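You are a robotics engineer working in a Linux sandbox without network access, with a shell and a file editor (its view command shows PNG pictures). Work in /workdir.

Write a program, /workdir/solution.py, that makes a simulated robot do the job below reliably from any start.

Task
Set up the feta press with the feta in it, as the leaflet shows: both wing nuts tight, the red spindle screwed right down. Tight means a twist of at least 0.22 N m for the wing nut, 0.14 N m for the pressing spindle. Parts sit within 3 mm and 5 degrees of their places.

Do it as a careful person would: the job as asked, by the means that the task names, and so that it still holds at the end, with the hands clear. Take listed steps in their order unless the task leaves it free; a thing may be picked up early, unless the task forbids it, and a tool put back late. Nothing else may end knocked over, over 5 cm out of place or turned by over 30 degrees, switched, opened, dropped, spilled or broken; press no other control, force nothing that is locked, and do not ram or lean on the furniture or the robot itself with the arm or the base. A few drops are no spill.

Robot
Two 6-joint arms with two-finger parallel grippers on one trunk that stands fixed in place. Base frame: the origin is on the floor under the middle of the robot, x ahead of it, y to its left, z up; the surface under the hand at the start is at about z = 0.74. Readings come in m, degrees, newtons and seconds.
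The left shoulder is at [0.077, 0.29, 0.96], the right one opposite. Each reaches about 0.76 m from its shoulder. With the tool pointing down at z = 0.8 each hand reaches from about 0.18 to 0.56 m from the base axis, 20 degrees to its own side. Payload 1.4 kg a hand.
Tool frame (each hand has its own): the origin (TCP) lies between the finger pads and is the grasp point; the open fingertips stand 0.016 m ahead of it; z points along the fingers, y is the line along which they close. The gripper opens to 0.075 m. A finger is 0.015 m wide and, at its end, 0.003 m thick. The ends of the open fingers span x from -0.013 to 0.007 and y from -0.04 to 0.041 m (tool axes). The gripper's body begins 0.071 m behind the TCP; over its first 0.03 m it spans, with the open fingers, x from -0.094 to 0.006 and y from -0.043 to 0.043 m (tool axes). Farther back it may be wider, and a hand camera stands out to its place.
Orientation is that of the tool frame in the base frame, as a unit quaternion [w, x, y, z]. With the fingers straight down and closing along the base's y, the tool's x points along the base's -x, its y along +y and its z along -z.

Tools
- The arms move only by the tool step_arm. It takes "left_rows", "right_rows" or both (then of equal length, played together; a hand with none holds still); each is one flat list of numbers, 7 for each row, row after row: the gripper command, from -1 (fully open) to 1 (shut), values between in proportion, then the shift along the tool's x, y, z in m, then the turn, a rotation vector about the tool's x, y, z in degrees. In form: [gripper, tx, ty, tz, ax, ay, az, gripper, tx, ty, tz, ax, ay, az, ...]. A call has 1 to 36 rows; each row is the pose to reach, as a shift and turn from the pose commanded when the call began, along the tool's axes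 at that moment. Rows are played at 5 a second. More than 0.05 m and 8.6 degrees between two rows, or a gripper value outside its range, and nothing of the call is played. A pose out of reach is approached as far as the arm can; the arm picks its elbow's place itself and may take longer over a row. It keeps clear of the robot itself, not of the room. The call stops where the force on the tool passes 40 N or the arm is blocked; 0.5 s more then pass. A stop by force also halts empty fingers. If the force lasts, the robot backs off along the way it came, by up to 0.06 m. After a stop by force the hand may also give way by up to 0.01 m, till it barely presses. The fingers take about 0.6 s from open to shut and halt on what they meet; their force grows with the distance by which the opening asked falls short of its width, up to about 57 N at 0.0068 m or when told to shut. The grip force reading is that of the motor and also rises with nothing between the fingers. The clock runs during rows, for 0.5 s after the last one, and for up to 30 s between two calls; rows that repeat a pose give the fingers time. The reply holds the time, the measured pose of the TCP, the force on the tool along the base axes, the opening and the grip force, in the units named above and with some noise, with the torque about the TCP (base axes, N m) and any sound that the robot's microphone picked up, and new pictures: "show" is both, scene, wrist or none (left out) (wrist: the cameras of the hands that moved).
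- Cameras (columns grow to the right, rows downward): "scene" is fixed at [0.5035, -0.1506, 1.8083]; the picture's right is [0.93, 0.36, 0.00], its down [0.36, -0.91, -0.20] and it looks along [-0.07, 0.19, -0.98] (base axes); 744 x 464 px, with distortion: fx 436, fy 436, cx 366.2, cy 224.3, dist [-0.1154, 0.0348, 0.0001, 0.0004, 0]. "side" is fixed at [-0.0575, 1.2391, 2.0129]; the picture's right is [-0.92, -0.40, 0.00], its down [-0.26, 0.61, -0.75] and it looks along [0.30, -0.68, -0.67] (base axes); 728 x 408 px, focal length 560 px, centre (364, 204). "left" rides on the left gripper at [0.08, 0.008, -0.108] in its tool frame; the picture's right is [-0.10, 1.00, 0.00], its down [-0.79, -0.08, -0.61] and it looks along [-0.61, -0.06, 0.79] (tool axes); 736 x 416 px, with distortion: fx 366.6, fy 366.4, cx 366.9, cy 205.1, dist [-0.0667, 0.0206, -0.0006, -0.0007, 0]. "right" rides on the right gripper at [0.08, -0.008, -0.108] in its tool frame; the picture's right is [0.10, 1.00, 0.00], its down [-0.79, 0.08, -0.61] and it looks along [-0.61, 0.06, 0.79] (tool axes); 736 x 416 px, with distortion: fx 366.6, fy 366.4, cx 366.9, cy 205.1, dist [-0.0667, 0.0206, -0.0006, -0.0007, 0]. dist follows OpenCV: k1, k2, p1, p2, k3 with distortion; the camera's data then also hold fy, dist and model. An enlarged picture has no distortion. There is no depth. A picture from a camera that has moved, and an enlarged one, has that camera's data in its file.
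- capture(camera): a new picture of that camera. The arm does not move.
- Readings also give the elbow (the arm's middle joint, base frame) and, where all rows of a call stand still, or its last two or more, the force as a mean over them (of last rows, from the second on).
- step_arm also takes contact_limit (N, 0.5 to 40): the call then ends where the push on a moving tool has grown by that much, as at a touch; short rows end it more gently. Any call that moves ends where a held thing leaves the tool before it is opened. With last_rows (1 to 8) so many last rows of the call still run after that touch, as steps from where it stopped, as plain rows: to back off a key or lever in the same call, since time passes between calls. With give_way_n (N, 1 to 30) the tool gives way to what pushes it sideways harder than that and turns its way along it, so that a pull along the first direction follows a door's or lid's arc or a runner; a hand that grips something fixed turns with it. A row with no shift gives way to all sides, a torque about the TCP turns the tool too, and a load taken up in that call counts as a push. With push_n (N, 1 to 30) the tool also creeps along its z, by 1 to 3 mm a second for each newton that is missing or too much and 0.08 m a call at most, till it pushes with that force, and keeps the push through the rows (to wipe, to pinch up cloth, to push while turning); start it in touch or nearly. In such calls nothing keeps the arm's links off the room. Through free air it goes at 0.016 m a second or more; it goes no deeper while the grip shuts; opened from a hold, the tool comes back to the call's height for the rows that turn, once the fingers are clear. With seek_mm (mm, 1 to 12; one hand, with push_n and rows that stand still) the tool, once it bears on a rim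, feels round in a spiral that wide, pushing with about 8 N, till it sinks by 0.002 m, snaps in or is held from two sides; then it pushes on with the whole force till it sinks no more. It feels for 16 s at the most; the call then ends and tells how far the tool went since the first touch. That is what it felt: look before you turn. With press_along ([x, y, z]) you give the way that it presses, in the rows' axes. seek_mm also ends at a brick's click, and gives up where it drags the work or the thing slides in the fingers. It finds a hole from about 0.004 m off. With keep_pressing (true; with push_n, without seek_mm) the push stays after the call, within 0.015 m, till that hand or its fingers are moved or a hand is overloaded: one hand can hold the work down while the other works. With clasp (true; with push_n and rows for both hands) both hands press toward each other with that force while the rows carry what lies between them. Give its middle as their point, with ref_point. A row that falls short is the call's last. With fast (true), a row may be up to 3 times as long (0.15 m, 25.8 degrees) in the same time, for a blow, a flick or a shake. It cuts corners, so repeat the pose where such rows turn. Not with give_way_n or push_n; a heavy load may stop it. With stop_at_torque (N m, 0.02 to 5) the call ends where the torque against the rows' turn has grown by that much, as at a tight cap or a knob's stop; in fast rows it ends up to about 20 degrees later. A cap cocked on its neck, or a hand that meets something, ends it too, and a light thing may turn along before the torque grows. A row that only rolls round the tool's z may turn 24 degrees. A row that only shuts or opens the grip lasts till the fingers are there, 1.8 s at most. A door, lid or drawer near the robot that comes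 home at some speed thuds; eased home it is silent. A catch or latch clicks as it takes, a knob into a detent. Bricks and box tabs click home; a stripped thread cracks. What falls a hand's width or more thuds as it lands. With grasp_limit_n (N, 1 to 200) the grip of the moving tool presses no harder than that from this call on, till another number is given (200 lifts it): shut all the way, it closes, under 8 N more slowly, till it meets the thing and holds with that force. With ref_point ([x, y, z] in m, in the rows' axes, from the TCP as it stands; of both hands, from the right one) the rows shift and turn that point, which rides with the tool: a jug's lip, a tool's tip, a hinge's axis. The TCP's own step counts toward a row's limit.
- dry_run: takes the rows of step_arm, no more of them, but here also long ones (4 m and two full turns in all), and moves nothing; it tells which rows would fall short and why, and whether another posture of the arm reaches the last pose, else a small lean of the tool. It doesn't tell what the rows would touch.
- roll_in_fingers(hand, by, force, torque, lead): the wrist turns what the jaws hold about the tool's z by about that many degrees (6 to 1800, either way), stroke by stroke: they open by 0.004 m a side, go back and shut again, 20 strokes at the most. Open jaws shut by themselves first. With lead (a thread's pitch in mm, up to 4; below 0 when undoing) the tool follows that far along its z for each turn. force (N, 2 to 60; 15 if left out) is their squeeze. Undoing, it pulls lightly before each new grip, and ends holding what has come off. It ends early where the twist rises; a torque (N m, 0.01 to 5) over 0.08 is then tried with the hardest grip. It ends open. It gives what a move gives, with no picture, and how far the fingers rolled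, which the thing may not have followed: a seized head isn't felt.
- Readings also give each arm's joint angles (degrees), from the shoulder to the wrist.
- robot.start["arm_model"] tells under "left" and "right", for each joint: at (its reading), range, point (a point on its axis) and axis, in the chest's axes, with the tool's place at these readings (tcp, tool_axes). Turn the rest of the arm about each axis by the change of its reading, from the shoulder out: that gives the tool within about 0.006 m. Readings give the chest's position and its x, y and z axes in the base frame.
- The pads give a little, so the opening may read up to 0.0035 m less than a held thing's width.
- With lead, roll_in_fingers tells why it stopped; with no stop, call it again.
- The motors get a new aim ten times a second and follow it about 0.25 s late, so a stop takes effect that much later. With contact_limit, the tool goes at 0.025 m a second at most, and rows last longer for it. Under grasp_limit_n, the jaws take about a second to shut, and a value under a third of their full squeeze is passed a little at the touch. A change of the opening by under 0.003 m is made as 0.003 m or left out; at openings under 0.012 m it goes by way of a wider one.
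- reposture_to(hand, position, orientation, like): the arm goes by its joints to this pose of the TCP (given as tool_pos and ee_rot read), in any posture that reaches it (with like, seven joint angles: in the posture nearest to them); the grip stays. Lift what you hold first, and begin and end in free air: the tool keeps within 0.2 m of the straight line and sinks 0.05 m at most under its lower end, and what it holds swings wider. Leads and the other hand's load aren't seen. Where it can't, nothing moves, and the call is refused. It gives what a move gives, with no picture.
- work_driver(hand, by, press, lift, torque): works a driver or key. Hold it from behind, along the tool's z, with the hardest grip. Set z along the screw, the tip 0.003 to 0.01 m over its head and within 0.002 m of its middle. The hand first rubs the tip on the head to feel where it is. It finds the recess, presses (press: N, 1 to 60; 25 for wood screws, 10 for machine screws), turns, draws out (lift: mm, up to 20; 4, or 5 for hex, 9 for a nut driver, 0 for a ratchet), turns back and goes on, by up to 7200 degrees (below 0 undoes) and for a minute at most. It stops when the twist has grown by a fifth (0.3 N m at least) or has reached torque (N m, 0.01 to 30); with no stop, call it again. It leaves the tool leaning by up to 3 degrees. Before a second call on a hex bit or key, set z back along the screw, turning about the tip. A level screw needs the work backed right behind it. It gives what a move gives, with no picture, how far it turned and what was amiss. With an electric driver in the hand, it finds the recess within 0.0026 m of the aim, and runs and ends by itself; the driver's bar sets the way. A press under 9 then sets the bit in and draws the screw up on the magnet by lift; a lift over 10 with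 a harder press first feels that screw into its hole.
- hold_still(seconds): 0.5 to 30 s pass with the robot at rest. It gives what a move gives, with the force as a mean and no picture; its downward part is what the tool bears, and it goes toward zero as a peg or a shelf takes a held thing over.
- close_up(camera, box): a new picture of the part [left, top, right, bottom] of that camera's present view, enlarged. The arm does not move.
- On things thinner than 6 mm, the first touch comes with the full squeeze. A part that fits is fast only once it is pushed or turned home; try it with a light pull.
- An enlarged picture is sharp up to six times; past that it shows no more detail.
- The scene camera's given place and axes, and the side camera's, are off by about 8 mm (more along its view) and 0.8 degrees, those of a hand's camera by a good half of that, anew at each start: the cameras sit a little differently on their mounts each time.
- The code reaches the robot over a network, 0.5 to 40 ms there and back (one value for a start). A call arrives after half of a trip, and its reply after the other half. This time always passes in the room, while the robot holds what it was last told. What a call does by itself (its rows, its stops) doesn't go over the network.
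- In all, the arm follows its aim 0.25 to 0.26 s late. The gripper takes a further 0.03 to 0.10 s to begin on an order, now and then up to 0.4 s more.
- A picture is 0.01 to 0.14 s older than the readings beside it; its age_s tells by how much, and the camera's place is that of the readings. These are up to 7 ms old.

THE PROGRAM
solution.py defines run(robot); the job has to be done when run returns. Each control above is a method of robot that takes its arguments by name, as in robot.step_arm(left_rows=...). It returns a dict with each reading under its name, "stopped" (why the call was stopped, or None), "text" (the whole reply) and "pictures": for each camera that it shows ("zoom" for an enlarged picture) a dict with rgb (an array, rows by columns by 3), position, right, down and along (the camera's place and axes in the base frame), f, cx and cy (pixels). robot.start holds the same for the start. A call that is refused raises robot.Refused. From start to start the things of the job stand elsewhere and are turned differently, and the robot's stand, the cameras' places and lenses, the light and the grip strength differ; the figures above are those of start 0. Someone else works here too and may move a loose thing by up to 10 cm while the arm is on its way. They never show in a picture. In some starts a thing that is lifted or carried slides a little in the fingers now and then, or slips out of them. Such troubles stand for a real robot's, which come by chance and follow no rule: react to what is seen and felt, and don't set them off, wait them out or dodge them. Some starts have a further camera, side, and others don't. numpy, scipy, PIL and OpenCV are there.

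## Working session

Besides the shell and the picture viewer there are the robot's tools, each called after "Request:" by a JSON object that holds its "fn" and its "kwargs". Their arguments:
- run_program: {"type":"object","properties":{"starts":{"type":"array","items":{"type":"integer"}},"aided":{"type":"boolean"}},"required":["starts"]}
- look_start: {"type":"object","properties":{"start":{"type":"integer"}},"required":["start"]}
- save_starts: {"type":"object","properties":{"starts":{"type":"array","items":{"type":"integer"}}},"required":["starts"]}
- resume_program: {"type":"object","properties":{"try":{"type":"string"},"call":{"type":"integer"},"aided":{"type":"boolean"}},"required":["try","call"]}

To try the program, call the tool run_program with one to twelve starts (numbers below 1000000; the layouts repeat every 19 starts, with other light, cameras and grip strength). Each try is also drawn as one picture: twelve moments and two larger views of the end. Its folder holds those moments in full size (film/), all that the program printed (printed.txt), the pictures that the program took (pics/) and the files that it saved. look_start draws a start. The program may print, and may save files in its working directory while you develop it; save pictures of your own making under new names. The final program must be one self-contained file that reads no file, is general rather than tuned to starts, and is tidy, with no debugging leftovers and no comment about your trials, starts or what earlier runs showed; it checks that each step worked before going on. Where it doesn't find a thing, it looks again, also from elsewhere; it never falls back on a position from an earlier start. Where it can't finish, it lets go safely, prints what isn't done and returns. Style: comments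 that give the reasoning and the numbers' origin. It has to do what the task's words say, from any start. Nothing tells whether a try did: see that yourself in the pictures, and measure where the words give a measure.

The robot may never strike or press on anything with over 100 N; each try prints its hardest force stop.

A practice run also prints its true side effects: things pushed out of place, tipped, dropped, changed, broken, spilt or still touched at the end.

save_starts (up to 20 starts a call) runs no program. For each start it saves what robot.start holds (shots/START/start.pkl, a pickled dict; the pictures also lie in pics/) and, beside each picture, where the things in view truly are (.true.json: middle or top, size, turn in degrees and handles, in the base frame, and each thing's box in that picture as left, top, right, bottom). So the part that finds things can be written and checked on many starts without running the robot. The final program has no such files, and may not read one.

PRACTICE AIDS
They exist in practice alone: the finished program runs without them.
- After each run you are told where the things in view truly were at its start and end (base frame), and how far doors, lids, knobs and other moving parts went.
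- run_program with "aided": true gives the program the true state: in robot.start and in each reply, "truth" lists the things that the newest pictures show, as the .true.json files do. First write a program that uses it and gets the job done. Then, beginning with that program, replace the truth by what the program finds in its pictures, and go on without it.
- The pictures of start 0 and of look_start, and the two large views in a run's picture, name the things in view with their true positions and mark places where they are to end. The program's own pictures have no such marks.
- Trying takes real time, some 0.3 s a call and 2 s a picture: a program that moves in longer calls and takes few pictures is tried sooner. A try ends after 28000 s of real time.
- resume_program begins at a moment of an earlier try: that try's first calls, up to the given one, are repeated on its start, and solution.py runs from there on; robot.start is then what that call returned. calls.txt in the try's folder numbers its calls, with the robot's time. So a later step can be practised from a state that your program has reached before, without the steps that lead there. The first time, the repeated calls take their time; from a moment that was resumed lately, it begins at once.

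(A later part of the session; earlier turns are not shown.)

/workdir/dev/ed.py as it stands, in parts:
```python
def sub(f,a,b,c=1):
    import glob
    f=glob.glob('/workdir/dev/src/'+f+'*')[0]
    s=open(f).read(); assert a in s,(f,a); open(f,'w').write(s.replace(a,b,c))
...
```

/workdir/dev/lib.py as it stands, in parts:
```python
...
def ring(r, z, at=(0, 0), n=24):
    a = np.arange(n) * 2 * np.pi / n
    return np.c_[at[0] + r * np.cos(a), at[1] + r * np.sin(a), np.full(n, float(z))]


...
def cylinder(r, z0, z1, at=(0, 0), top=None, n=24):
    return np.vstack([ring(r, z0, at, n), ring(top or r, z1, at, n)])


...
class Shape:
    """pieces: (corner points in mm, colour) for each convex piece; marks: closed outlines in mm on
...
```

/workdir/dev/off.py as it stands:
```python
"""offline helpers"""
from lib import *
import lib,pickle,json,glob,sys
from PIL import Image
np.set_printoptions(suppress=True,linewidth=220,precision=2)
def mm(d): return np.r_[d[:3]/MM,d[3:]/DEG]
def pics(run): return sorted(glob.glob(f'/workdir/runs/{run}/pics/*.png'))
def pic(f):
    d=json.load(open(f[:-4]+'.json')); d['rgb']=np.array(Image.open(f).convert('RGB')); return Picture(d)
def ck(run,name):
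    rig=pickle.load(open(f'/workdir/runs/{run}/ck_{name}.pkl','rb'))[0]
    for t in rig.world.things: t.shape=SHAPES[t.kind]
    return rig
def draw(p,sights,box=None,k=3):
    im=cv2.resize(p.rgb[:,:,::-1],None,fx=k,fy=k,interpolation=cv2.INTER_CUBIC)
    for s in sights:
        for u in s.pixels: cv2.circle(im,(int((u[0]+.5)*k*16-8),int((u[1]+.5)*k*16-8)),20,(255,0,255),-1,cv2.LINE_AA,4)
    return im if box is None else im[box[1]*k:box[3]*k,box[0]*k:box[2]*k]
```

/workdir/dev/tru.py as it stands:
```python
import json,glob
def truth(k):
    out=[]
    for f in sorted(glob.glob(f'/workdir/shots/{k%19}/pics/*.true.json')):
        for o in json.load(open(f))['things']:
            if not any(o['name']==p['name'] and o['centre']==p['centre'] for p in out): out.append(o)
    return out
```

View /tmp/m.png

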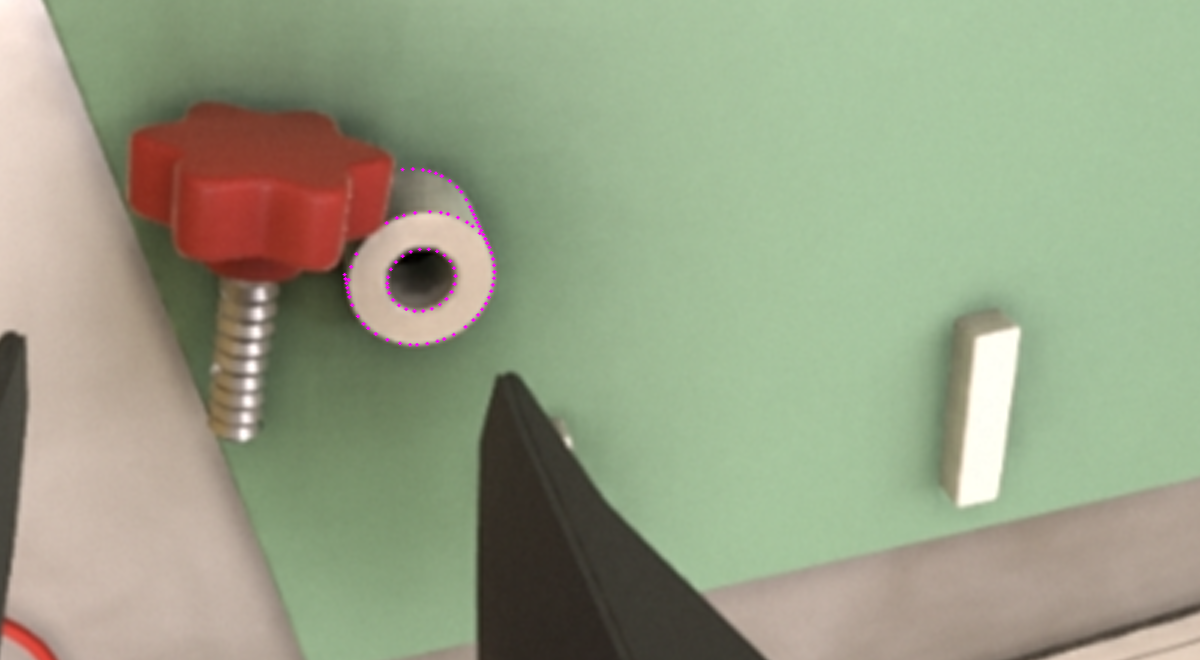

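```bash
cd /workdir; ls; wc -l dev/src/*.py; cat dev/mk.sh; cat dev/ed.py
```

```text
dev
pics
runs
shots
solution.py
start0
    79 dev/src/p00_head.py
   133 dev/src/p10_shape.py
    97 dev/src/p20_parts.py
   236 dev/src/p30_picture.py
   289 dev/src/p40_world.py
   105 dev/src/p50_survey.py
   249 dev/src/p60_plan.py
   382 dev/src/p70_rig.py
   261 dev/src/p80_handle.py
   112 dev/src/p82_drag.py
   136 dev/src/p85_screw.py
   117 dev/src/p90_job.py
  2196 total
#!/bin/bash
# concatenates the pieces into dev/lib.py
cd /workdir/dev && cat src/p*.py > lib.tmp && mv lib.tmp lib.py
def sub(f,a,b,c=1):
    import glob
    f=glob.glob('/workdir/dev/src/'+f+'*')[0]
    s=open(f).read(); assert a in s,(f,a); open(f,'w').write(s.replace(a,b,c))
def swap(f,a,b,new):
    """replaces from the start of a up to the start of b (None: the end)"""
    import glob
    f=glob.glob('/workdir/dev/src/'+f+'*')[0]
    s=open(f).read(); i=s.index(a); j=len(s) if b is None else s.index(b,i+1); open(f,'w').write(s[:i]+new+s[j:])
```

```bash
cd /workdir; cat dev/src/p20*.py; cat dev/dv.py
```

```text
# --------------------------------------------------------------------------------------
# The parts, in mm as measured from pictures. Origin: middle of the underside; x: the long side.
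# --------------------------------------------------------------------------------------
TABLE = 0.74
BOARD = 12 * MM
CRADLED = 7 * MM  # the bar lies 10 mm above the board on its cradles, unless it has left them
ROD_X, ROD_TOP, HUB = 88 * MM, 134 * MM, 8.5 * MM


def base_shape():
    places = [(sx * x, sy * y) for x, y in [(75, 30), (45, 52.5)] for sx in (1, -1) for sy in (1, -1)]
    pins = [np.vstack([cylinder(3.8, 25, 27.2, at, n=16), ring(1.4, 30.7, at, 16)]) for at in places]
    rods = both_ways(cylinder(3.95, 25, 126, (88, 0))) + both_ways(cylinder(3.95, 126, 134, (88, 0)))
    return Shape([(soft_block(110, 62.5, 0, 25, 4), "wood")] + [(p, None) for p in rods + pins],
                 [ring(3.95, 25, at) for at in places + [(88, 0), (-88, 0)]], step=3.5)


def tray_shape():
    outer, inner = rect(69.7, 47.2, 0, 4.5), rect(67.6, 45.1, 0, 2.4)
    runs = [list(range(k, k + 5)) for k in range(0, 20, 5)] + [[k - 1, k] for k in range(0, 20, 5)]  # corners, then sides
    walls = [np.vstack([outer[run], inner[run]]) for run in runs]
    pieces = [np.vstack([outer, outer + 3 * Z])] + [np.vstack([w, w + 17.6 * Z]) for w in walls]
    return Shape([(p, "steel") for p in pieces], [rect(67, 44.5, 5.8, 2)])  # the floor's fillet gleams


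def drain_shape():
    rail = [[x, y, z] for x in (-35, 35) for y, z in [(34, 6), (34, 8.3), (37, 12.7), (39.8, 12.7), (39.8, 6)]]
    tab = [[x, y, z] for y in (-14, 14) for x, z in [(56.6, 6), (56.6, 19.5), (59.6, 27.5), (64.5, 27.5), (64.5, 6)]]
    pieces = [block((-65, 65), (-42.7, 42.7), (0, 6))] + both_ways(np.array(rail)) + both_ways(np.array(tab))
    return Shape([(p, "blue") for p in pieces], [rect(1.4, 24, 6, at=(x, 0)) for x in range(-45, 50, 10)])


def mould_shape():
    walls = both_ways(block((-55.5, 55.5), (29.5, 33), (0, 55))) + both_ways(block((52, 55.5), (-33, 33), (0, 55)))
    return Shape([(p, "yellow") for p in walls])


def nut_shape():
    wing = [[x, y, z] for y in (-1.8, 1.8) for x, z in [(7, 3), (11.7, 3), (20.8, 12.2), (20.8, 20.8), (15, 22.6), (7, 12.8)]]
    return Shape([(p, "brass") for p in [cylinder(8.5, 0, 13, n=32)] + both_ways(np.array(wing))], [ring(5.1, 13)], step=1.2)


def spindle_shape():
    knob = [cylinder(10, 40.6, 49.4), cylinder(18.3, 49.4, 63)] + [cylinder(6, 49.4, 63, p[:2], n=16) for p in ring(17.5, 0, n=6)]
    return Shape([(cylinder(5.4, 0, 40.6), None)] + [(p, "red") for p in knob], step=1.5)


SHAPES = {
    "base": base_shape(), "tray": tray_shape(), "drain": drain_shape(), "mould": mould_shape(),
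    "feta": Shape([(soft_block(50.1, 27.5, 0, 40.3, 4.6), "cream")]),
    "plate": Shape([(block((-50.8, 50.8), (-28.3, 28.3), (0, 7.7)), "wood"), (cylinder(12.9, 7.7, 29.5), "wood")], [ring(9.1, 29.5)], 2),
    "tube": Shape([(cylinder(8.9, 0, 86, n=32), "black")], [ring(4.8, 86)], 2),
    "bar": Shape([(block((-105, 105), (-16, 16), (0, 13.8)), "brown")],
                 [ring(4.7, 13.8, (88, 0)), ring(4.7, 13.8, (-88, 0)), ring(12.1, 13.8), ring(6.5, 13.8)], 2),
    "nut": nut_shape(), "spindle": spindle_shape(),
    "holder": Shape([(cylinder(11, 0, 22, n=32), "white")], [ring(6, 22)], 2),
    "green board": Shape([(block((-124.8, 124.8), (-164.8, 164.8), (0, 12)), "green")], step=7),
    "white board": Shape([(block((-124.8, 124.8), (-164.8, 164.8), (0, 12)), "white")], step=7),
    "leaflet": Shape([(np.array([[x, y, z] for y in (-210, 210) for x, z in [(-96, 0), (38, 265), (96, 0)]]), "white")], step=9),
    "cradle": Shape([(p, "white") for p in both_ways(block((43, 55), (-23, 23), (-10, 9)))], step=5),
    "peg": Shape([(cylinder(4.5, 0, 14, n=8), "white")]),
}
ON_TABLE = ("green board", "white board", "leaflet", "base")
FLAT = ("green board", "white board", "cradle", "peg")  # these hide nothing

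# A finger in the tool's axes, from its tip back: z, x of its two edges, y of its outer and inner face.
FINGER_SECTIONS = [(16, 5.3, -5.5, 2.6, 0), (10.7, 7.3, -10.4, 2.3, 0), (2, 7.2, -18.2, 3.7, 0), (-13.7, 7.5, -31.6, 6.35, 0.8),
                   (-26.6, 7.7, -43, 11.4, 1.5), (-45.1, 7.8, -61, 19.2, 2.9), (-56, 7.8, -100, 25, 2)]
OPEN = 0.075


def finger_pieces(side, width=0.0, bulk=0.0):
    """bulk: how much thicker than at its edge the finger is taken to be, as a share."""
    cuts = [np.array([[front, inner, z], [front, outer * (1 + bulk), z], [back, inner + 2 + bulk * outer, z], [back, inner, z]])
            for z, front, back, outer, inner in FINGER_SECTIONS]
    return [((np.vstack(pair) + width / 2 / MM * Y) * [1, side, 1], "black") for pair in zip(cuts, cuts[1:])]


def jaws_shape(width):
    """Both fingers as their own camera sees them: only their outlines stand out."""
    shape = Shape(finger_pieces(1, width)[:-1] + finger_pieces(-1, width)[:-1], step=1.5)
    shape.sharp[:] = False
    return shape


FINGERS = {side: Shape(finger_pieces(side, bulk=0.2), step=2) for side in (1, -1)}
PALM = Shape([(block((-103, 8), (-50, 50), (-86, -56)), "black"), (block((-30, 8), (-66, 66), (-75, -55)), "black"),
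              (cylinder(31, -215, -86, (-45, 0), n=12), "black"), (block((-20, 75), (-14, 14), (-133, -115)), "black"),
              (soft_block(19, 26, -143, -104, 12) + 88 * X, "black")], step=3)
RAIL = Shape([(block((-103, 8), (-66, 66), (-86, -55)), "black")], step=30)  # what of the palm its own camera sees


def gripper(T, width):
    """The gripper's shapes with their poses, for a tool pose and an opening."""
    return [(FINGERS[side], T @ pose(side * width / 2 * Y)) for side in (1, -1)] + [(PALM, T)]
"""Development wrapper: logging, truth, checkpoints."""
import sys,os,time,pickle,glob,traceback,functools
import lib
from lib import *
np.set_printoptions(suppress=True,linewidth=220,precision=1)
KIND={'press base':'base','drip tray':'tray','drain plate':'drain','cheese mould':'mould','feta block':'feta','pressing plate':'plate','spacer tube':'tube','cross bar':'bar','wing nut':'nut','pressing spindle':'spindle','green prep board':'green board','white prep board':'white board'}
S=dict(n=0,t=0,f=None,pic=0,depth=0)
def log(*a):
    if S['f'] is None: S['f']=open('log.txt','w',buffering=1)
    print('%4d %6.1f'%(S['n'],S['t'])+' '*S['depth'],*a,file=S['f'])
def mm(d): return np.r_[d[:3]/MM,d[3:]/DEG]
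def overlay(w,pic,cam,name,things=None,scale=1):
    im=pic.rgb[:,:,::-1].copy()
    for t in things or w.things:
        if t.shape is None or (things is None and t.kind in('cradle','peg')): continue
        s=Sight(pic,cam.T,t.shape,t.T,w.blockers(t,cam))
        if len(s.edge):
            for u in s.pixels: cv2.circle(im,(int(u[0]*16),int(u[1]*16)),12,(255,0,255),-1,cv2.LINE_AA,4)
    os.makedirs('ov',exist_ok=True); cv2.imwrite('ov/'+name+'.jpg',cv2.resize(im,None,fx=scale,fy=scale,interpolation=cv2.INTER_AREA))
def patch(cls,name):
    def deco(f):
        old=getattr(cls,name)
        @functools.wraps(old)
        def new(*a,**k): return f(old,*a,**k)
        setattr(cls,name,new)
    return deco
@patch(Rig,'call')
def _(old,s,control,**a):
    S['n']+=1; before={x.hand:x.read for x in s.arms}
    try: r=old(s,control,**a)
    except Exception as e:
        log('REFUSED',control,e); raise
    S['t']=r.get('time_s',S['t']); S['last']=r
    if 'truth' in r and r['truth']: S['truth']=r['truth']
    if control not in('capture','close_up'):
        with open('moves.pkl','ab') as f: pickle.dump((S['n'],control,a,before,{k:v for k,v in r.items() if k not in('pictures','truth')}),f)
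        hs=[h for h in HANDS if h+'_rows' in a] or [a.get('hand','left')]
        for h in hs:
            arm=s.world.arms[h]; o={k:v for k,v in a.items() if not k.endswith('rows')}
            log(control[:4],h[0],len(a.get(h+'_rows',[]))//7,o or '','p',arm.T[:3,3]/MM,'q',arm.q.round().astype(int),'w%.1f g%.0f'%(arm.width/MM,arm.squeeze),'F',r.get(h+'_mean force',r[h+'_wrist_force']),'M',r[h+'_torque'],('STOP '+str(r['stopped']).replace('the force on the tool changed by as much as was asked','touch')[:110]) if r['stopped'] else '')
        extra=[l for l in r['text'].split('\n') if not l.startswith(('time_s','left_','right_','chest','truth','left joints allow','right joints allow','stopped in row')) and l.strip()]
        if extra: log('   text:',' | '.join(extra)[:500])
    return r
FITS=[]
@patch(Fit,'__init__')
def _(old,s,*a,**k):
    old(s,*a,**k); FITS.append(s); del FITS[:-5]
@patch(Rig,'measure')
def _(old,s,thing,picture,camera,*slacks,**kw):
    FITS.clear(); w=s.world; T0=inv(camera.T)@thing.T; L0=thing.T; r=old(s,thing,picture,camera,*slacks,**kw)
    if r is not None:
        d=gap(L0,thing.T if False else camera.T@T0); d=gap(camera.T@T0,thing.T); c=np.sqrt(np.diag(w.doubt(thing,camera)))
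        log('  see',thing.kind,camera.kind,'f%d'%picture.f[0],r,' '.join('[%.2f %.2f n%d]'%(f.support,f.tint,len(f.sight.edge)) for f in FITS),'d',mm(d),'sd',mm(c))
        if S.get('ov',1) and (slacks or r is False) and camera.kind!='scene': overlay(w,picture,camera,'%04d_%s'%(S['n'],thing.kind.replace(' ','')),[thing])
    elif slacks: log('  see',thing.kind,'out of sight')
    return r
@patch(Rig,'steer')
def _(old,s,arm,T,within=MM):
    old(s,arm,T,within); log('  steer miss',mm(gap(T,arm.T)))
@patch(Rig,'route')
def _(old,s,arm,goal):
    t=time.process_time(); r=old(s,arm,goal); log('  route rows',len(r),'cpu %.1f'%(time.process_time()-t)); return r
def trace(cls,*names):
    for name in names:
        def f(old,s,*a,name=name,**k):
            log('>>',name,*[getattr(x,'kind',None) or getattr(x,'hand','') for x in a]); S['depth']+=1
            try: return old(s,*a,**k)
            except Trouble as e:
                log('!!',name,e); raise
            finally: S['depth']-=1
        patch(cls,name)(f)
trace(Hands,'take','hover','insert','release','shed','set_down','line_up'); trace(Surveyor,'calibrate','survey','find_again','search')
@patch(lib,'next_leg')
def _(old,world,thing,seats,known=()):
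    t=time.process_time(); r=old(world,thing,seats,known)
    if r: log('leg',thing.kind,r[0].hand,'grasp',r[1][:3,3]/MM,'z',r[1][:3,2].round(2).tolist(),'y',r[1][:3,1].round(2).tolist(),'direct' if r[3] in seats else 'via %s'%(r[3].T[:3,3]/MM),'cpu %.1f'%(time.process_time()-t))
    return r
def compare(w,truth):
    out=[]
    for t in w.things:
        c=apply(t.T,t.shape.middle); e=[c-o['centre'] for o in truth if KIND.get(o['name'])==t.kind]
        if e: out.append('%s %s'%(t.kind,(min(e,key=np.linalg.norm)/MM).round().astype(int)))
    return ' '.join(out)
def save(rig,name):
    r=rig.robot; rig.robot=None; pickle.dump((rig,S['n']),open('ck_%s.pkl'%name,'wb')); rig.robot=r; log('CHECKPOINT',name,'after call',S['n'])
def resume(robot):
    """the checkpoint whose time and readings match robot.start"""
    if robot.start['time_s']==0: return None,None
    k=os.getcwd().split('start')[-1]; best=None
    for f in sorted(glob.glob('/workdir/runs/*_start%s/ck_*.pkl'%k),reverse=True):
        try: rig,n=pickle.load(open(f,'rb'))
        except Exception: continue
        e=max(np.linalg.norm(a.read[:3,3]-robot.start[a.hand+'_tool_pos']) for a in rig.arms)+abs(getattr(rig,'_t',0)-robot.start['time_s'])*1e-4
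        if best is None or e<best[0]-1e-7: best=e,rig,n,f
    e,rig,n,f=best
    for t in rig.world.members:
        if getattr(t,'kind',None) in SHAPES: t.shape=SHAPES[t.kind]
        if not hasattr(t,'tried'): t.tried=[]
    rig.robot=robot; S['n']=n; log('resumed',f,e); return rig,f.split('ck_')[-1][:-4]
_save=save
def save(rig,name): rig._t=S['t']; _save(rig,name)
trace(Job,'stack','recover')
def report(R):
    w=R.world; b=w.base
    return ' '.join('%s%s'%(t.kind[:3],np.r_[t.local[:3,3]/MM,wrap(yaw_of(t.local),180)].round(1).tolist()) for t in w.things if t.parent is b)
trace(Fitter,'start_thread','screw_down')
@patch(Fitter,'stroke')
def _(old,s,arm,thing,side,**k):
    q=arm.q[5]; r=old(s,arm,thing,side,**k); log('### stroke roll %.0f..%.0f lean %.0f z %.1f'%(q,arm.q[5],angle_between(arm.T[:3,2],-Z),thing.local[2,3]/MM),r); return r
trace(Hauler,'drag'); trace(Job,'find_on_press'); trace(Surveyor,'take_stock')
@patch(lib,'plan_drag')
def _(old,world):
    r=old(world); log('plan_drag',r[0].hand,'grasp',r[1][:3,3]/MM,'z',r[1][:3,2].round(2).tolist(),'from',world.base.T[:2,3]/MM,'%.0f'%yaw_of(world.base.T),'to',r[3][-1][:2,3]/MM,'%.0f'%yaw_of(r[3][-1]),'stretch %.3f'%stretch(*flat(r[3][-1]))); return r
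@patch(Job,'persist')
def _(old,s,step,*a,**k):
    name=step.__name__
    if name=='mount' and not S.get('first'): save(s,'%s%s'%(a[0].kind,a[1] or ''))
    S['first']=False
    if name=='mount' and S.get('until')==a[0].kind: raise Trouble('(until)')
    return old(s,step,*a,**k)
@patch(Job,'recover')
def _(old,s,trouble,again):
    S.setdefault('troubles',[]).append('%d:%s'%(S['n'],str(trouble).replace('the ','')[:42])); log('TROUBLE',trouble); return old(s,trouble,again)
@patch(Hands,'check_aim')
def _(old,s,arm,seat):
    old(s,arm,seat); log('  aim',mm(gap(seat.T,arm.held.T)),'stray %.1f'%(stray(arm.held,seat.T)/MM),'infingers',mm(gap(getattr(arm,'_g',arm.held.local),arm.held.local)))
@patch(Hands,'take')
def _(old,s,arm,thing,grasp,width):
    arm._g=inv(grasp); old(s,arm,thing,grasp,width); log('  taken',mm(gap(arm._g,thing.local)))
def true_stack():
    ts=S.get('truth') or []; b=[o for o in ts if o['name']=='press base']
    if not b: return ''
    b=b[0]; R=rot(Z,-b['yaw'])
    return ' '.join('%s%s%+.0f'%(KIND[o['name']][:3],(R@(np.array(o['centre'])-[*b['centre'][:2],TABLE])/MM).round(1).tolist(),wrap(o['yaw']-b['yaw'],180)) for o in ts if o['name'] in KIND and o is not b and np.hypot(*(np.array(o['centre'])-b['centre'])[:2])<0.1)
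@patch(Hands,'release')
def _(old,s,arm,seat):
    old(s,arm,seat)
    if seat.on: log('EST',report(s)); log('TRU',true_stack())
@patch(Surveyor,'survey')
def _(old,s):
    r=old(s); log('FOUND',' '.join('%s%s'%(t.kind,(apply(t.T,t.shape.middle)/MM).round().astype(int).tolist()) for t in s.world.things)); return r
def main(robot,until=None):
    R,name=resume(robot); S['until']=until; t0=time.time()
    try:
        if R is None: R=Job(robot); R.prepare()
        else: S['first']=True
        R.assemble(); print('DONE',end=' ')
    except Trouble as e: print('GAVE UP',R.undone[0],e); log('GAVE UP',e)
    except Exception as e: print('CRASH',repr(e)); log(traceback.format_exc()[-1500:])
    try: R.persist(R.stand_clear,tries=3)
    except Exception as e: print('CLEAR',repr(e)); log(traceback.format_exc()[-1500:])
    log('END',report(R)); import resource; print('real %.0f cpu %.0f rss %d'%(time.time()-t0,time.process_time(),resource.getrusage(0).ru_maxrss/1024),S.get('troubles',''))
```

```bash
cd /workdir; cat dev/src/p50*.py; cat dev/t_survey.py; sed -n 200,382p dev/src/p70*.py
```

```text
# --------------------------------------------------------------------------------------
# Finding things anywhere on the table
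# --------------------------------------------------------------------------------------
UPRIGHT, ON_SIDE, UPSIDE_DOWN = np.eye(3), rot(X, 90), rot(X, 180)
# How a thing may rest, likeliest first, each with the turn about the vertical after which it looks the same (0: any).
RESTS = {kind: [(UPRIGHT, 180)] for kind in SHAPES} | {
    "nut": [(ON_SIDE, 360), (UPRIGHT, 180)], "spindle": [(ON_SIDE, 360), (UPRIGHT, 60), (UPSIDE_DOWN, 60)],
    "tube": [(UPRIGHT, 0), (ON_SIDE.T, 180)], "holder": [(UPRIGHT, 0)]}
# The least share of its edges, and of its surface in its colour, for a fit to count as the thing.
CONVINCING = {"tray": (0.55, 0.0), "feta": (0.52, 0.6), "nut": (0.55, 0.45), "spindle": (0.42, 0.65),
              "white board": (0.3, 0.7), "leaflet": (0.3, 0.4)}
WORKPLACE = 0.15, 0.76, -0.5, 0.72  # x and y of all that the arms can reach on the table


def level(T, kind):
    """T, set straight into the nearest way of resting."""
    rest = max((rest for rest, _ in RESTS[kind]), key=lambda rest: rest[2] @ T[2, :3])
    R = Rotation.align_vectors([Z], [T[:3, :3] @ rest[2]])[0].as_matrix() @ T[:3, :3]
    return pose(apply(T, SHAPES[kind].middle) - R @ SHAPES[kind].middle, R)


def convincing(kind, fit, extra=0.0, colour=2.0):
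    """Shadows and reflections take a thing's colour away; clearer edges make up for that, at the rate colour."""
    support, tint = CONVINCING.get(kind, (0.5, 0.55))
    return fit.support - colour * max(tint - fit.tint, 0) >= support + extra


def mosaic(shots):
    """Enlarged pictures of one camera, joined into one."""
    tiles = [Picture(shot) for shot in shots]
    f = tiles[0].f[0]
    corners = np.array([(np.array([0 * t.size, t.size]) - t.centre) * f / t.f for t in tiles])
    low = np.floor(corners.min((0, 1)))
    width, height = np.ceil(corners.max((0, 1)) - low).astype(int)
    total, weight = np.zeros((height, width, 3), "f4"), np.zeros((height, width), "f4")
    for t in tiles:
        M = np.c_[np.diag(f / t.f), -t.centre * f / t.f - low]
        fade = np.outer(*[np.minimum(np.arange(n), np.arange(n)[::-1]).clip(0, 40) for n in t.size[::-1]]).astype("f4")
        total += cv2.warpAffine(t.rgb * fade[..., None], M, (width, height))
        weight += cv2.warpAffine(fade, M, (width, height))
    rgb = np.where(weight[..., None] > 0, total / np.maximum(weight, 1e-6)[..., None], 150).astype("u1")
    return Picture(dict(shots[0], rgb=rgb, cx=0.5 - low[0], cy=0.5 - low[1]))


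def find_edge(picture, C, before):
    """x of the table's front edge: the nearest line along y, short of x = before, that is darker on its near side."""
    xs, ys = np.arange(0.1, before, MM), np.arange(-0.35, 0.6, 4 * MM)
    points = np.stack(np.broadcast_arrays(xs[:, None], ys, TABLE), -1)
    grey = cv2.remap(picture.fine, picture.project(apply(inv(C), points)).astype("f4"), None, cv2.INTER_LINEAR).mean(2)
    rise = cv2.dilate(grey[4:] - grey[:-4], np.ones((7, 1)))  # the camera's error may slant the line
    clear = np.clip(rise / 15, 0, 1).mean(1)
    found = np.flatnonzero(clear > max(0.75, clear.max() - 0.1))
    return xs[found[-1]] - 3 * MM if len(found) else None


def scan(world, picture, camera, kind, area, rests=None, height=None):
    """Fits of the kind, best first, with their middle in the area (x from, x to, y from, y to). They rest
    on the table or a board, or at the given height."""
    shape, C = SHAPES[kind], camera.T
    middle = np.array([np.mean(area[:2]), np.mean(area[2:]), TABLE])
    far = np.linalg.norm(C[:3, 3] - middle)
    stride = 2 ** int(np.clip(np.round(np.log2(min(shape.radius / 9, 7 * MM) * picture.f[0] / far)), 1, 4))
    step = stride * far / picture.f[0]
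    places = np.stack(np.broadcast_arrays(np.arange(*area[:2], step)[:, None], np.arange(*area[2:], step), TABLE), -1).reshape(-1, 3)
    if kind not in ON_TABLE:
        places[:, 2] = height or world.ground(places) + CRADLED * (kind == "bar")
    places = places[picture.shows(apply(inv(C), places))]
    if shape.colour not in PALE:  # only where its colour is
        u = np.round(picture.project(apply(inv(C), places + min(shape.middle[2], 0.02) * Z)) / stride).astype(int)
        tint = cv2.dilate(cv2.erode(picture.tint(shape.colour, stride), np.ones((2, 2))), np.ones((int(min(shape.radius, 0.04) / step) * 2 + 1,) * 2))
        places = places[tint[np.clip(u[:, 1], 0, len(tint) - 1), np.clip(u[:, 0], 0, tint.shape[1] - 1)] > 0.5]
    for other in world.things:
        if other.kind not in FLAT + ("holder",) and kind not in FLAT + ("holder",):
            at, corners = apply(inv(other.T), places), other.shape.points
            places = places[(np.abs(at - other.shape.middle) > np.ptp(corners, axis=0) / 2 + np.abs(other.T[2, :3]) * 0.03).any(1)]
    tiles = np.floor(places[:, :2] / (0.25 * far))
    trials = []
    for rest, period in rests or RESTS[kind]:
        laid = shape.points @ rest.T
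        foot = np.r_[(laid.max(0) + laid.min(0))[:2] / 2, laid[:, 2].min()]
        turn = 2 * step / np.linalg.norm((laid - foot)[:, :2], axis=1).max() / DEG
        yaws = np.arange(-30, 30, turn) if kind == "leaflet" else np.linspace(0, period, int(period / turn) + 1, endpoint=False)
        for tile, yaw in itertools.product(np.unique(tiles, axis=0), yaws):
            here = places[(tiles == tile).all(1)]
            T = pose(here.mean(0), rot(Z, yaw)) @ pose(-foot, rest)
            sight = Sight(picture, C, shape, T)
            if len(sight.edge) >= 20:
                nudges = np.c_[here - here.mean(0), 0 * here]
                nudges = nudges[np.argsort(-sight.rate(nudges, stride, 30))[:40]]
                trials += [(score, nudge(T, d)) for score, d in zip(sight.rate(nudges, stride), nudges)]
    trials.sort(key=lambda trial: -trial[0])
    chosen, fits = [], []
    for score, T in trials[:3000]:
        if len(chosen) == 10 or score < 0.6 * trials[0][0]:
            break
        if all(np.linalg.norm(apply(T, shape.middle) - apply(A, shape.middle)) > 3 * step or np.trace(A[:3, :3].T @ T[:3, :3]) < 2.6 for A in chosen):
            chosen.append(T)
    blockers = world.blockers(None, camera)
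    for T in chosen:
        T, doubt = (T, 0) if height else world.settle(kind, T)
        cov = spread((step / MM, step / MM, 1), (1, 1, step / shape.radius / DEG)) + 2 * doubt
        fits.append(Fit(picture, C, shape, T, cov, blockers))
    return sorted(fits, key=lambda fit: -fit.score)
"""replays the survey pictures of runs"""
from off import *
from tru import truth
from dv import KIND
import time,os
def shot(f):
    d=json.load(open(f[:-4]+'.json')); d['rgb']=np.array(Image.open(f).convert('RGB')); return d
def rig(run):
    k=int(run.split('start')[1]); st=pickle.load(open(f'/workdir/shots/{k%19}/start.pkl','rb')); P=pics(run)
    st['pictures']={os.path.basename(f)[4:-4]:shot(f) for f in P if os.path.basename(f).startswith('000')}
    class Robot: start=st
    J=Job(Robot); i=[n for n,f in enumerate(P) if f.endswith('scene.png')][1]; zs=[]
    for f in P[i+1:]:
        if not f.endswith('zoom.png'): break
        zs.append(shot(f))
    for a in J.arms: a.q=PARKED[a.hand]; a.correct(0)
    J.overview=lambda:(Picture(shot(P[i])),mosaic(zs)); J.search=lambda *a:False
    return J,k
if __name__=='__main__':
  for run in sys.argv[1:]:
    J,k=rig(run); t0=time.time(); J.survey(); w=J.world; T=truth(k); out=[]
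    ref=[o for o in T if o['name']=='press base'][0]['centre']-apply(w.base.T,w.base.shape.middle)
    for o in T:
        kind=KIND.get(o['name'])
        if kind and 'board' not in kind:
            e=min([np.linalg.norm((apply(t.T,t.shape.middle)+ref-o['centre'])[:2])/MM for t in w.all(kind)]+[999])
            if e>8: out.append('%s %.0f'%(kind,e))
    g=w.all('green board')
    print(run,k%19,'miss',out,'n',len(w.things),'holder',[(apply(inv(g[0].T),t.T[:3,3])/MM).round() for t in w.all('holder')],'lying' if w.all('spindle')[0].T[2,2]<.5 else '','boards',len(w.all('green board','white board')),'%.0fs'%(time.time()-t0),flush=True)
                    self.measure(thing, picture, arm.camera)

    def witnesses(self, picture, camera, skip=None):
        """The base and what is on it, each with how well the picture should show it, best first."""
        base = self.world.base
        members = [t for t in self.world.things if base in (t, t.parent) and t is not skip and t.kind not in ("nut", "feta")]
        worth = [self.share(t, picture, camera) * np.sqrt(t.shape.radius / base.shape.radius) * (0.5 if t.kind == "tray" else 1) for t in members]
        return sorted(zip(worth, members), key=lambda pair: -pair[0])

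    def check_press(self, picture, camera, skip=None):
        """Measures the base and what is on it. Whatever is seen first tells whether it has moved."""
        base, witnesses = self.world.base, self.witnesses(picture, camera, skip)
        for k, (worth, thing) in enumerate(witnesses[:3]):
            if worth > 0.1 and self.measure(thing, picture, camera, NUDGED, PUSHED, mover=base):
                for worth, other in witnesses[k + 1:]:
                    if worth > 0.07:
                        self.measure(other, picture, camera)
                return
        if witnesses[0][0] > 0.2:
            raise Lost(base)

    def lookout(self, arm, T):
        """A tool pose at the height of T and near it, from which the camera sees the press past the load."""
        now, relief, best = arm.T, Relief(self.world), (-np.inf, T)
        for aside in np.vstack([0 * Z, ring(0.06, 0, n=8), ring(0.12, 0, n=8)]):
            arm.T = attainable(arm.hand, shifted(T, aside), arm.aims)  # for a moment, to see what would hide what
            lack = max(relief.gripper_lack(arm.T[None], arm.width, level=2)[0], relief.lack(apply(arm.held.T, arm.held.shape.cloud), 2))
            if leeway(arm.aims(arm.T)) > 0 and lack < 0:
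                worth = min(self.witnesses(self.lenses[arm.hand], arm.camera)[0][0], 0.35) - np.linalg.norm(aside)
                best = max(best, (worth, arm.T), key=lambda pair: pair[0])
        arm.T = now
        return best[1]

    def viewpoint(self, arm, point, distance, roll=0):
        """A tool pose from which the hand's camera sees the point beyond its fingertips, from as nearly
        above as may be, with the wrist about at the given roll."""
        mount = arm.camera.local
        seen = apply(mount, distance * unit(np.array([0, -0.2, 1])))
        turns = [rot(Z, yaw) @ DOWN @ rot(Y, lean) for yaw in range(0, 360, 15) for lean in range(-45, 46, 15)]
        tools = np.array([pose(point - R @ seen, R) for R in turns])
        q, slant = arm.aims(tools), np.arccos(unit((tools @ mount)[:, :3, 3] - point)[:, 2]) / DEG
        cost = np.abs(q[:, 4]) / 60 + np.abs(q[:, 5] - roll) / 30 + (slant / 50) ** 2 + np.maximum(8 - leeway(q), 0)
        cost += 500 * np.maximum(Relief(self.world).gripper_lack(tools, arm.width, level=2) + 30 * MM, 0)
        return tools[cost.argmin()]


# --------------------------------------------------------------------------------------
# Surveying the table
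# --------------------------------------------------------------------------------------
LYING = spread((15, 15, 0.15), (0.08, 0.08, 5))  # a thing as first found


class Surveyor(Rig):
    def calibrate(self, arm):
        """The fingers tell how the camera is mounted; the base, seen from two sides, how the arm errs."""
        world, base = self.world, self.world.base
        fingers = Thing(world, "jaws", np.eye(4), spread(0.15, 0.2), arm)
        for roll in (-35, 35):
            self.travel(arm, self.viewpoint(arm, apply(base.T, 30 * MM * Z), 0.32, roll))
            picture = self.snap(arm)
            fingers.shape = jaws_shape(arm.width)
            fit = Fit(picture, arm.camera.T, fingers.shape, fingers.T, world.doubt(fingers, arm.camera), [(RAIL, arm.T, MM)])
            if fit.support > 0.4:
                world.accept(fingers, arm.camera, fit)
            if not self.measure(base, picture, arm.camera):
                raise Lost(base)
            self.get_bearings(arm, picture)

    def overview(self):
        """The table as the scene camera sees it with both arms aside: whole, and three times enlarged."""
        for arm in self.arms:
            self.park(arm)
        whole = Picture(self.call("capture", camera="scene")["pictures"]["scene"])
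        x0, x1, y0, y1 = WORKPLACE
        grid = np.array(list(itertools.product(np.linspace(x0, x1, 12), np.linspace(y0, y1, 24), [TABLE + 0.02])))
        u = whole.project(apply(inv(self.world.scene.T), grid))
        size = whole.size // 3
        low, high = np.clip([u.min(0), u.max(0) - size], 0, whole.size - size)
        shots = []
        for corner in itertools.product(*[np.linspace(a, b, int((b - a) / (0.92 * s)) + 2).astype(int) for a, b, s in zip(low, high, size)]):
            if ((u > corner) & (u < corner + size)).all(1).any():
                shots.append(self.call("close_up", camera="scene", box=[int(v) for v in (*corner, *(corner + size))])["pictures"]["zoom"])
        return whole, mosaic(shots)

    def discover(self, thing, picture, camera, area=None, rests=None):
        """Puts a thing, with whatever rides on it, at the most convincing fit of its kind in the picture."""
        world, kind, before = self.world, thing.kind, (thing.T, list(self.world.things))
        group = world.group(thing)
        world.things = others = [t for t in world.things if t not in group]
        for fit in scan(world, picture, camera, kind, area or (max(WORKPLACE[0], world.edge - 0.02), *WORKPLACE[1:]), rests):
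            twin = any(np.linalg.norm(apply(t.T, t.shape.middle) - apply(fit.T, t.shape.middle)) < 15 * MM for t in world.all(kind))
            if group[1:] or (convincing(kind, fit) and not twin):
                T, doubt = world.settle(kind, level(fit.T, kind))
                if group[1:] and T[:3, 0] @ before[0][:3, 0] < 0:  # the base looks the same from both ends
                    T = T @ pose(R=rot(Z, 180))
                world.reset(thing, T, LYING + doubt)
                world.things = others + group
                if self.measure(thing, picture, camera, STILL, spread(2, 6)):
                    return True
                world.things = others
        world.reset(thing, before[0], LYING)
        world.things = before[1]
        return False

    def look_for(self, thing, point):
        """Looks for a thing round a point, with the camera of the hand on that side."""
        (x, y), arm = point[:2], self.world.arms["left" if point[1] > 0 else "right"]
        if arm.held:
            return False
        self.travel(arm, self.viewpoint(arm, np.array([x, y, TABLE]), 0.36))
        picture = self.snap(arm)
        self.get_bearings(arm, picture)
        return self.discover(thing, picture, arm.camera, (x - 0.16, x + 0.16, y - 0.16, y + 0.16))

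    def search(self, thing, near):
        """Looks near the point first, then all over the workplace."""
        places = np.array(list(itertools.product((0.3, 0.5), np.arange(-0.35, 0.6, 0.225), [TABLE]))) + max(self.world.edge - 0.2, 0) * X
        return any(self.look_for(thing, point) for point in [near, *sorted(places, key=lambda p: np.linalg.norm(p - near))])

    def take_stock(self, skip=None):
        """Checks on all loose things from above, and returns that picture. What isn't there is struck off."""
        world = self.world
        _, picture = self.overview()
        if skip is not world.base and skip in world.things:
            world.things.remove(skip)
        gone = [t for t in world.all("green board", *PINCHES)
                if t.parent is None and t is not skip and self.measure(t, picture, world.scene, STILL, PUSHED) is False]
        world.things = [t for t in world.things if t not in gone or t is world.base]
        for thing in gone:
            self.discover(thing, picture, world.scene)
        return picture

    def find_again(self, thing):
        """Finds a lost thing. What has moved it may have moved others as well."""
        near = thing.T[:3, 3]
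        if not (self.discover(thing, self.take_stock(thing), self.world.scene) or self.search(thing, near)):
            raise Lost(thing, "isn't to be found")

    def fixture(self, kind, part):
        """Notes the peg, cradles or holder that a part hides as yet. What is learnt about its place goes for them too."""
        self.world.things.append(Thing(self.world, kind, np.eye(4), spread(0.5, 0.5), part))
        self.world.attach(self.world.things[-1], None, STILL)

    def survey(self):
        """Finds everything that the scene camera shows. Returns all parts, found or not."""
        world = self.world
        whole, picture = self.overview()
        world.things, sought = [], []

        def find(kind, area=None, where=picture):
            sought.append(Thing(world, kind, pose((0.4, 0, TABLE)), LYING))
            return sought[-1] if self.discover(sought[-1], where, world.scene, area, RESTS[kind][:1 if kind == "tube" else 2]) else None

        world.base = find("base") or sought[0]
        if not world.things and not self.search(world.base, world.base.T[:3, 3]):
            raise Trouble("the base isn't to be found")
        x, y = world.base.T[:2, 3]
        world.edge = find_edge(whole, world.scene.T, x - 0.12) or x - 0.2
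        find("leaflet", (x + 0.15, x + 0.45, y - 0.3, y + 0.3), whole)
        find("green board", (x - 0.15, x + 0.12, y - 0.5, y + 0.5))
        # The white board hardly stands out from the table, but the tubes on its pegs tell where it is:
        # these are 100 mm apart and 95 mm from its middle, on the side away from the base.
        board = Thing(world, "white board", np.eye(4), LYING)
        fits = [fit for fit in scan(world, picture, world.scene, "tube", WORKPLACE, RESTS["tube"][:1], TABLE + BOARD) if convincing("tube", fit)]
        for a, b in itertools.combinations([fit.T[:3, 3] for fit in fits], 2):
            if abs(np.linalg.norm(a - b) - 0.1) < 8 * MM:
                out = unit(np.cross(a - b, Z)) * np.sign(np.cross(a - b, Z) @ (a - world.base.T[:3, 3]))
                board.local = pose(np.r_[((a + b) / 2 - 0.095 * out)[:2], TABLE], np.c_[out, np.cross(Z, out), Z])
                world.reset(board, board.local, spread((3, 3, 0.15), (0.08, 0.08, 1.5)))
                world.things.append(board)
                self.measure(board, picture, world.scene)
                break
        else:
            find("white board", (x - 0.15, x + 0.12, y - 0.5, y + 0.5))
        for kind in ("bar", "drain", "mould", "plate", "tube", "tube", "spindle", "tray", "feta", "nut", "nut"):
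            find(kind)
        for part in world.all("tube", "bar", "spindle"):
            if part.T[2, 2] > 0.9:
                self.fixture({"tube": "peg", "bar": "cradle", "spindle": "holder"}[part.kind], part)
            elif part.kind == "spindle":
                x, y = part.T[:2, 3]
                find("holder", (x - 0.12, x + 0.12, y - 0.12, y + 0.12))
        return [thing for thing in sought if thing.kind in PINCHES]
```

```bash
cd /workdir/dev; export PYTHONPATH=.:$PYTHONPATH; cat > /tmp/e.py <<'EOF'
from ed import *
sub('p20','Shape([(cylinder(11, 0, 22, n=32), "white")], [ring(6, 22)], 2)','Shape([(cylinder(14, 0, 22, n=32), "white")], [ring(6.6, 22)], 2)')
sub('p50','"white board": (0.3, 0.7),','"holder": (0.58, 0.55), "white board": (0.3, 0.7),')
EOF
python3 /tmp/e.py; ./mk.sh; (python3 t_survey.py 032_start28 032_start48 032_start52 > /tmp/a.txt 2>&1 &  python3 t_survey.py 019_start8 030_start30 018_start18 > /tmp/b.txt 2>&1; wait); cat /tmp/a.txt /tmp/b.txt
```

```text
032_start28 9 miss ['bar 13'] n 19 holder [array([-70., -40.,  12.])] lying boards 2 19s
032_start48 10 miss [] n 19 holder [array([-74., -38.,  11.])] lying boards 2 20s
032_start52 14 miss [] n 19 holder [array([-70., -39.,  12.])] lying boards 2 17s
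019_start8 8 miss [] n 18 holder [array([-71., -41.,  12.])] lying boards 2 22s
030_start30 11 miss [] n 19 holder [array([-77., -46.,  12.])] lying boards 2 19s
018_start18 18 miss [] n 19 holder [array([-70., -40.,  12.])] lying boards 2 18s
```

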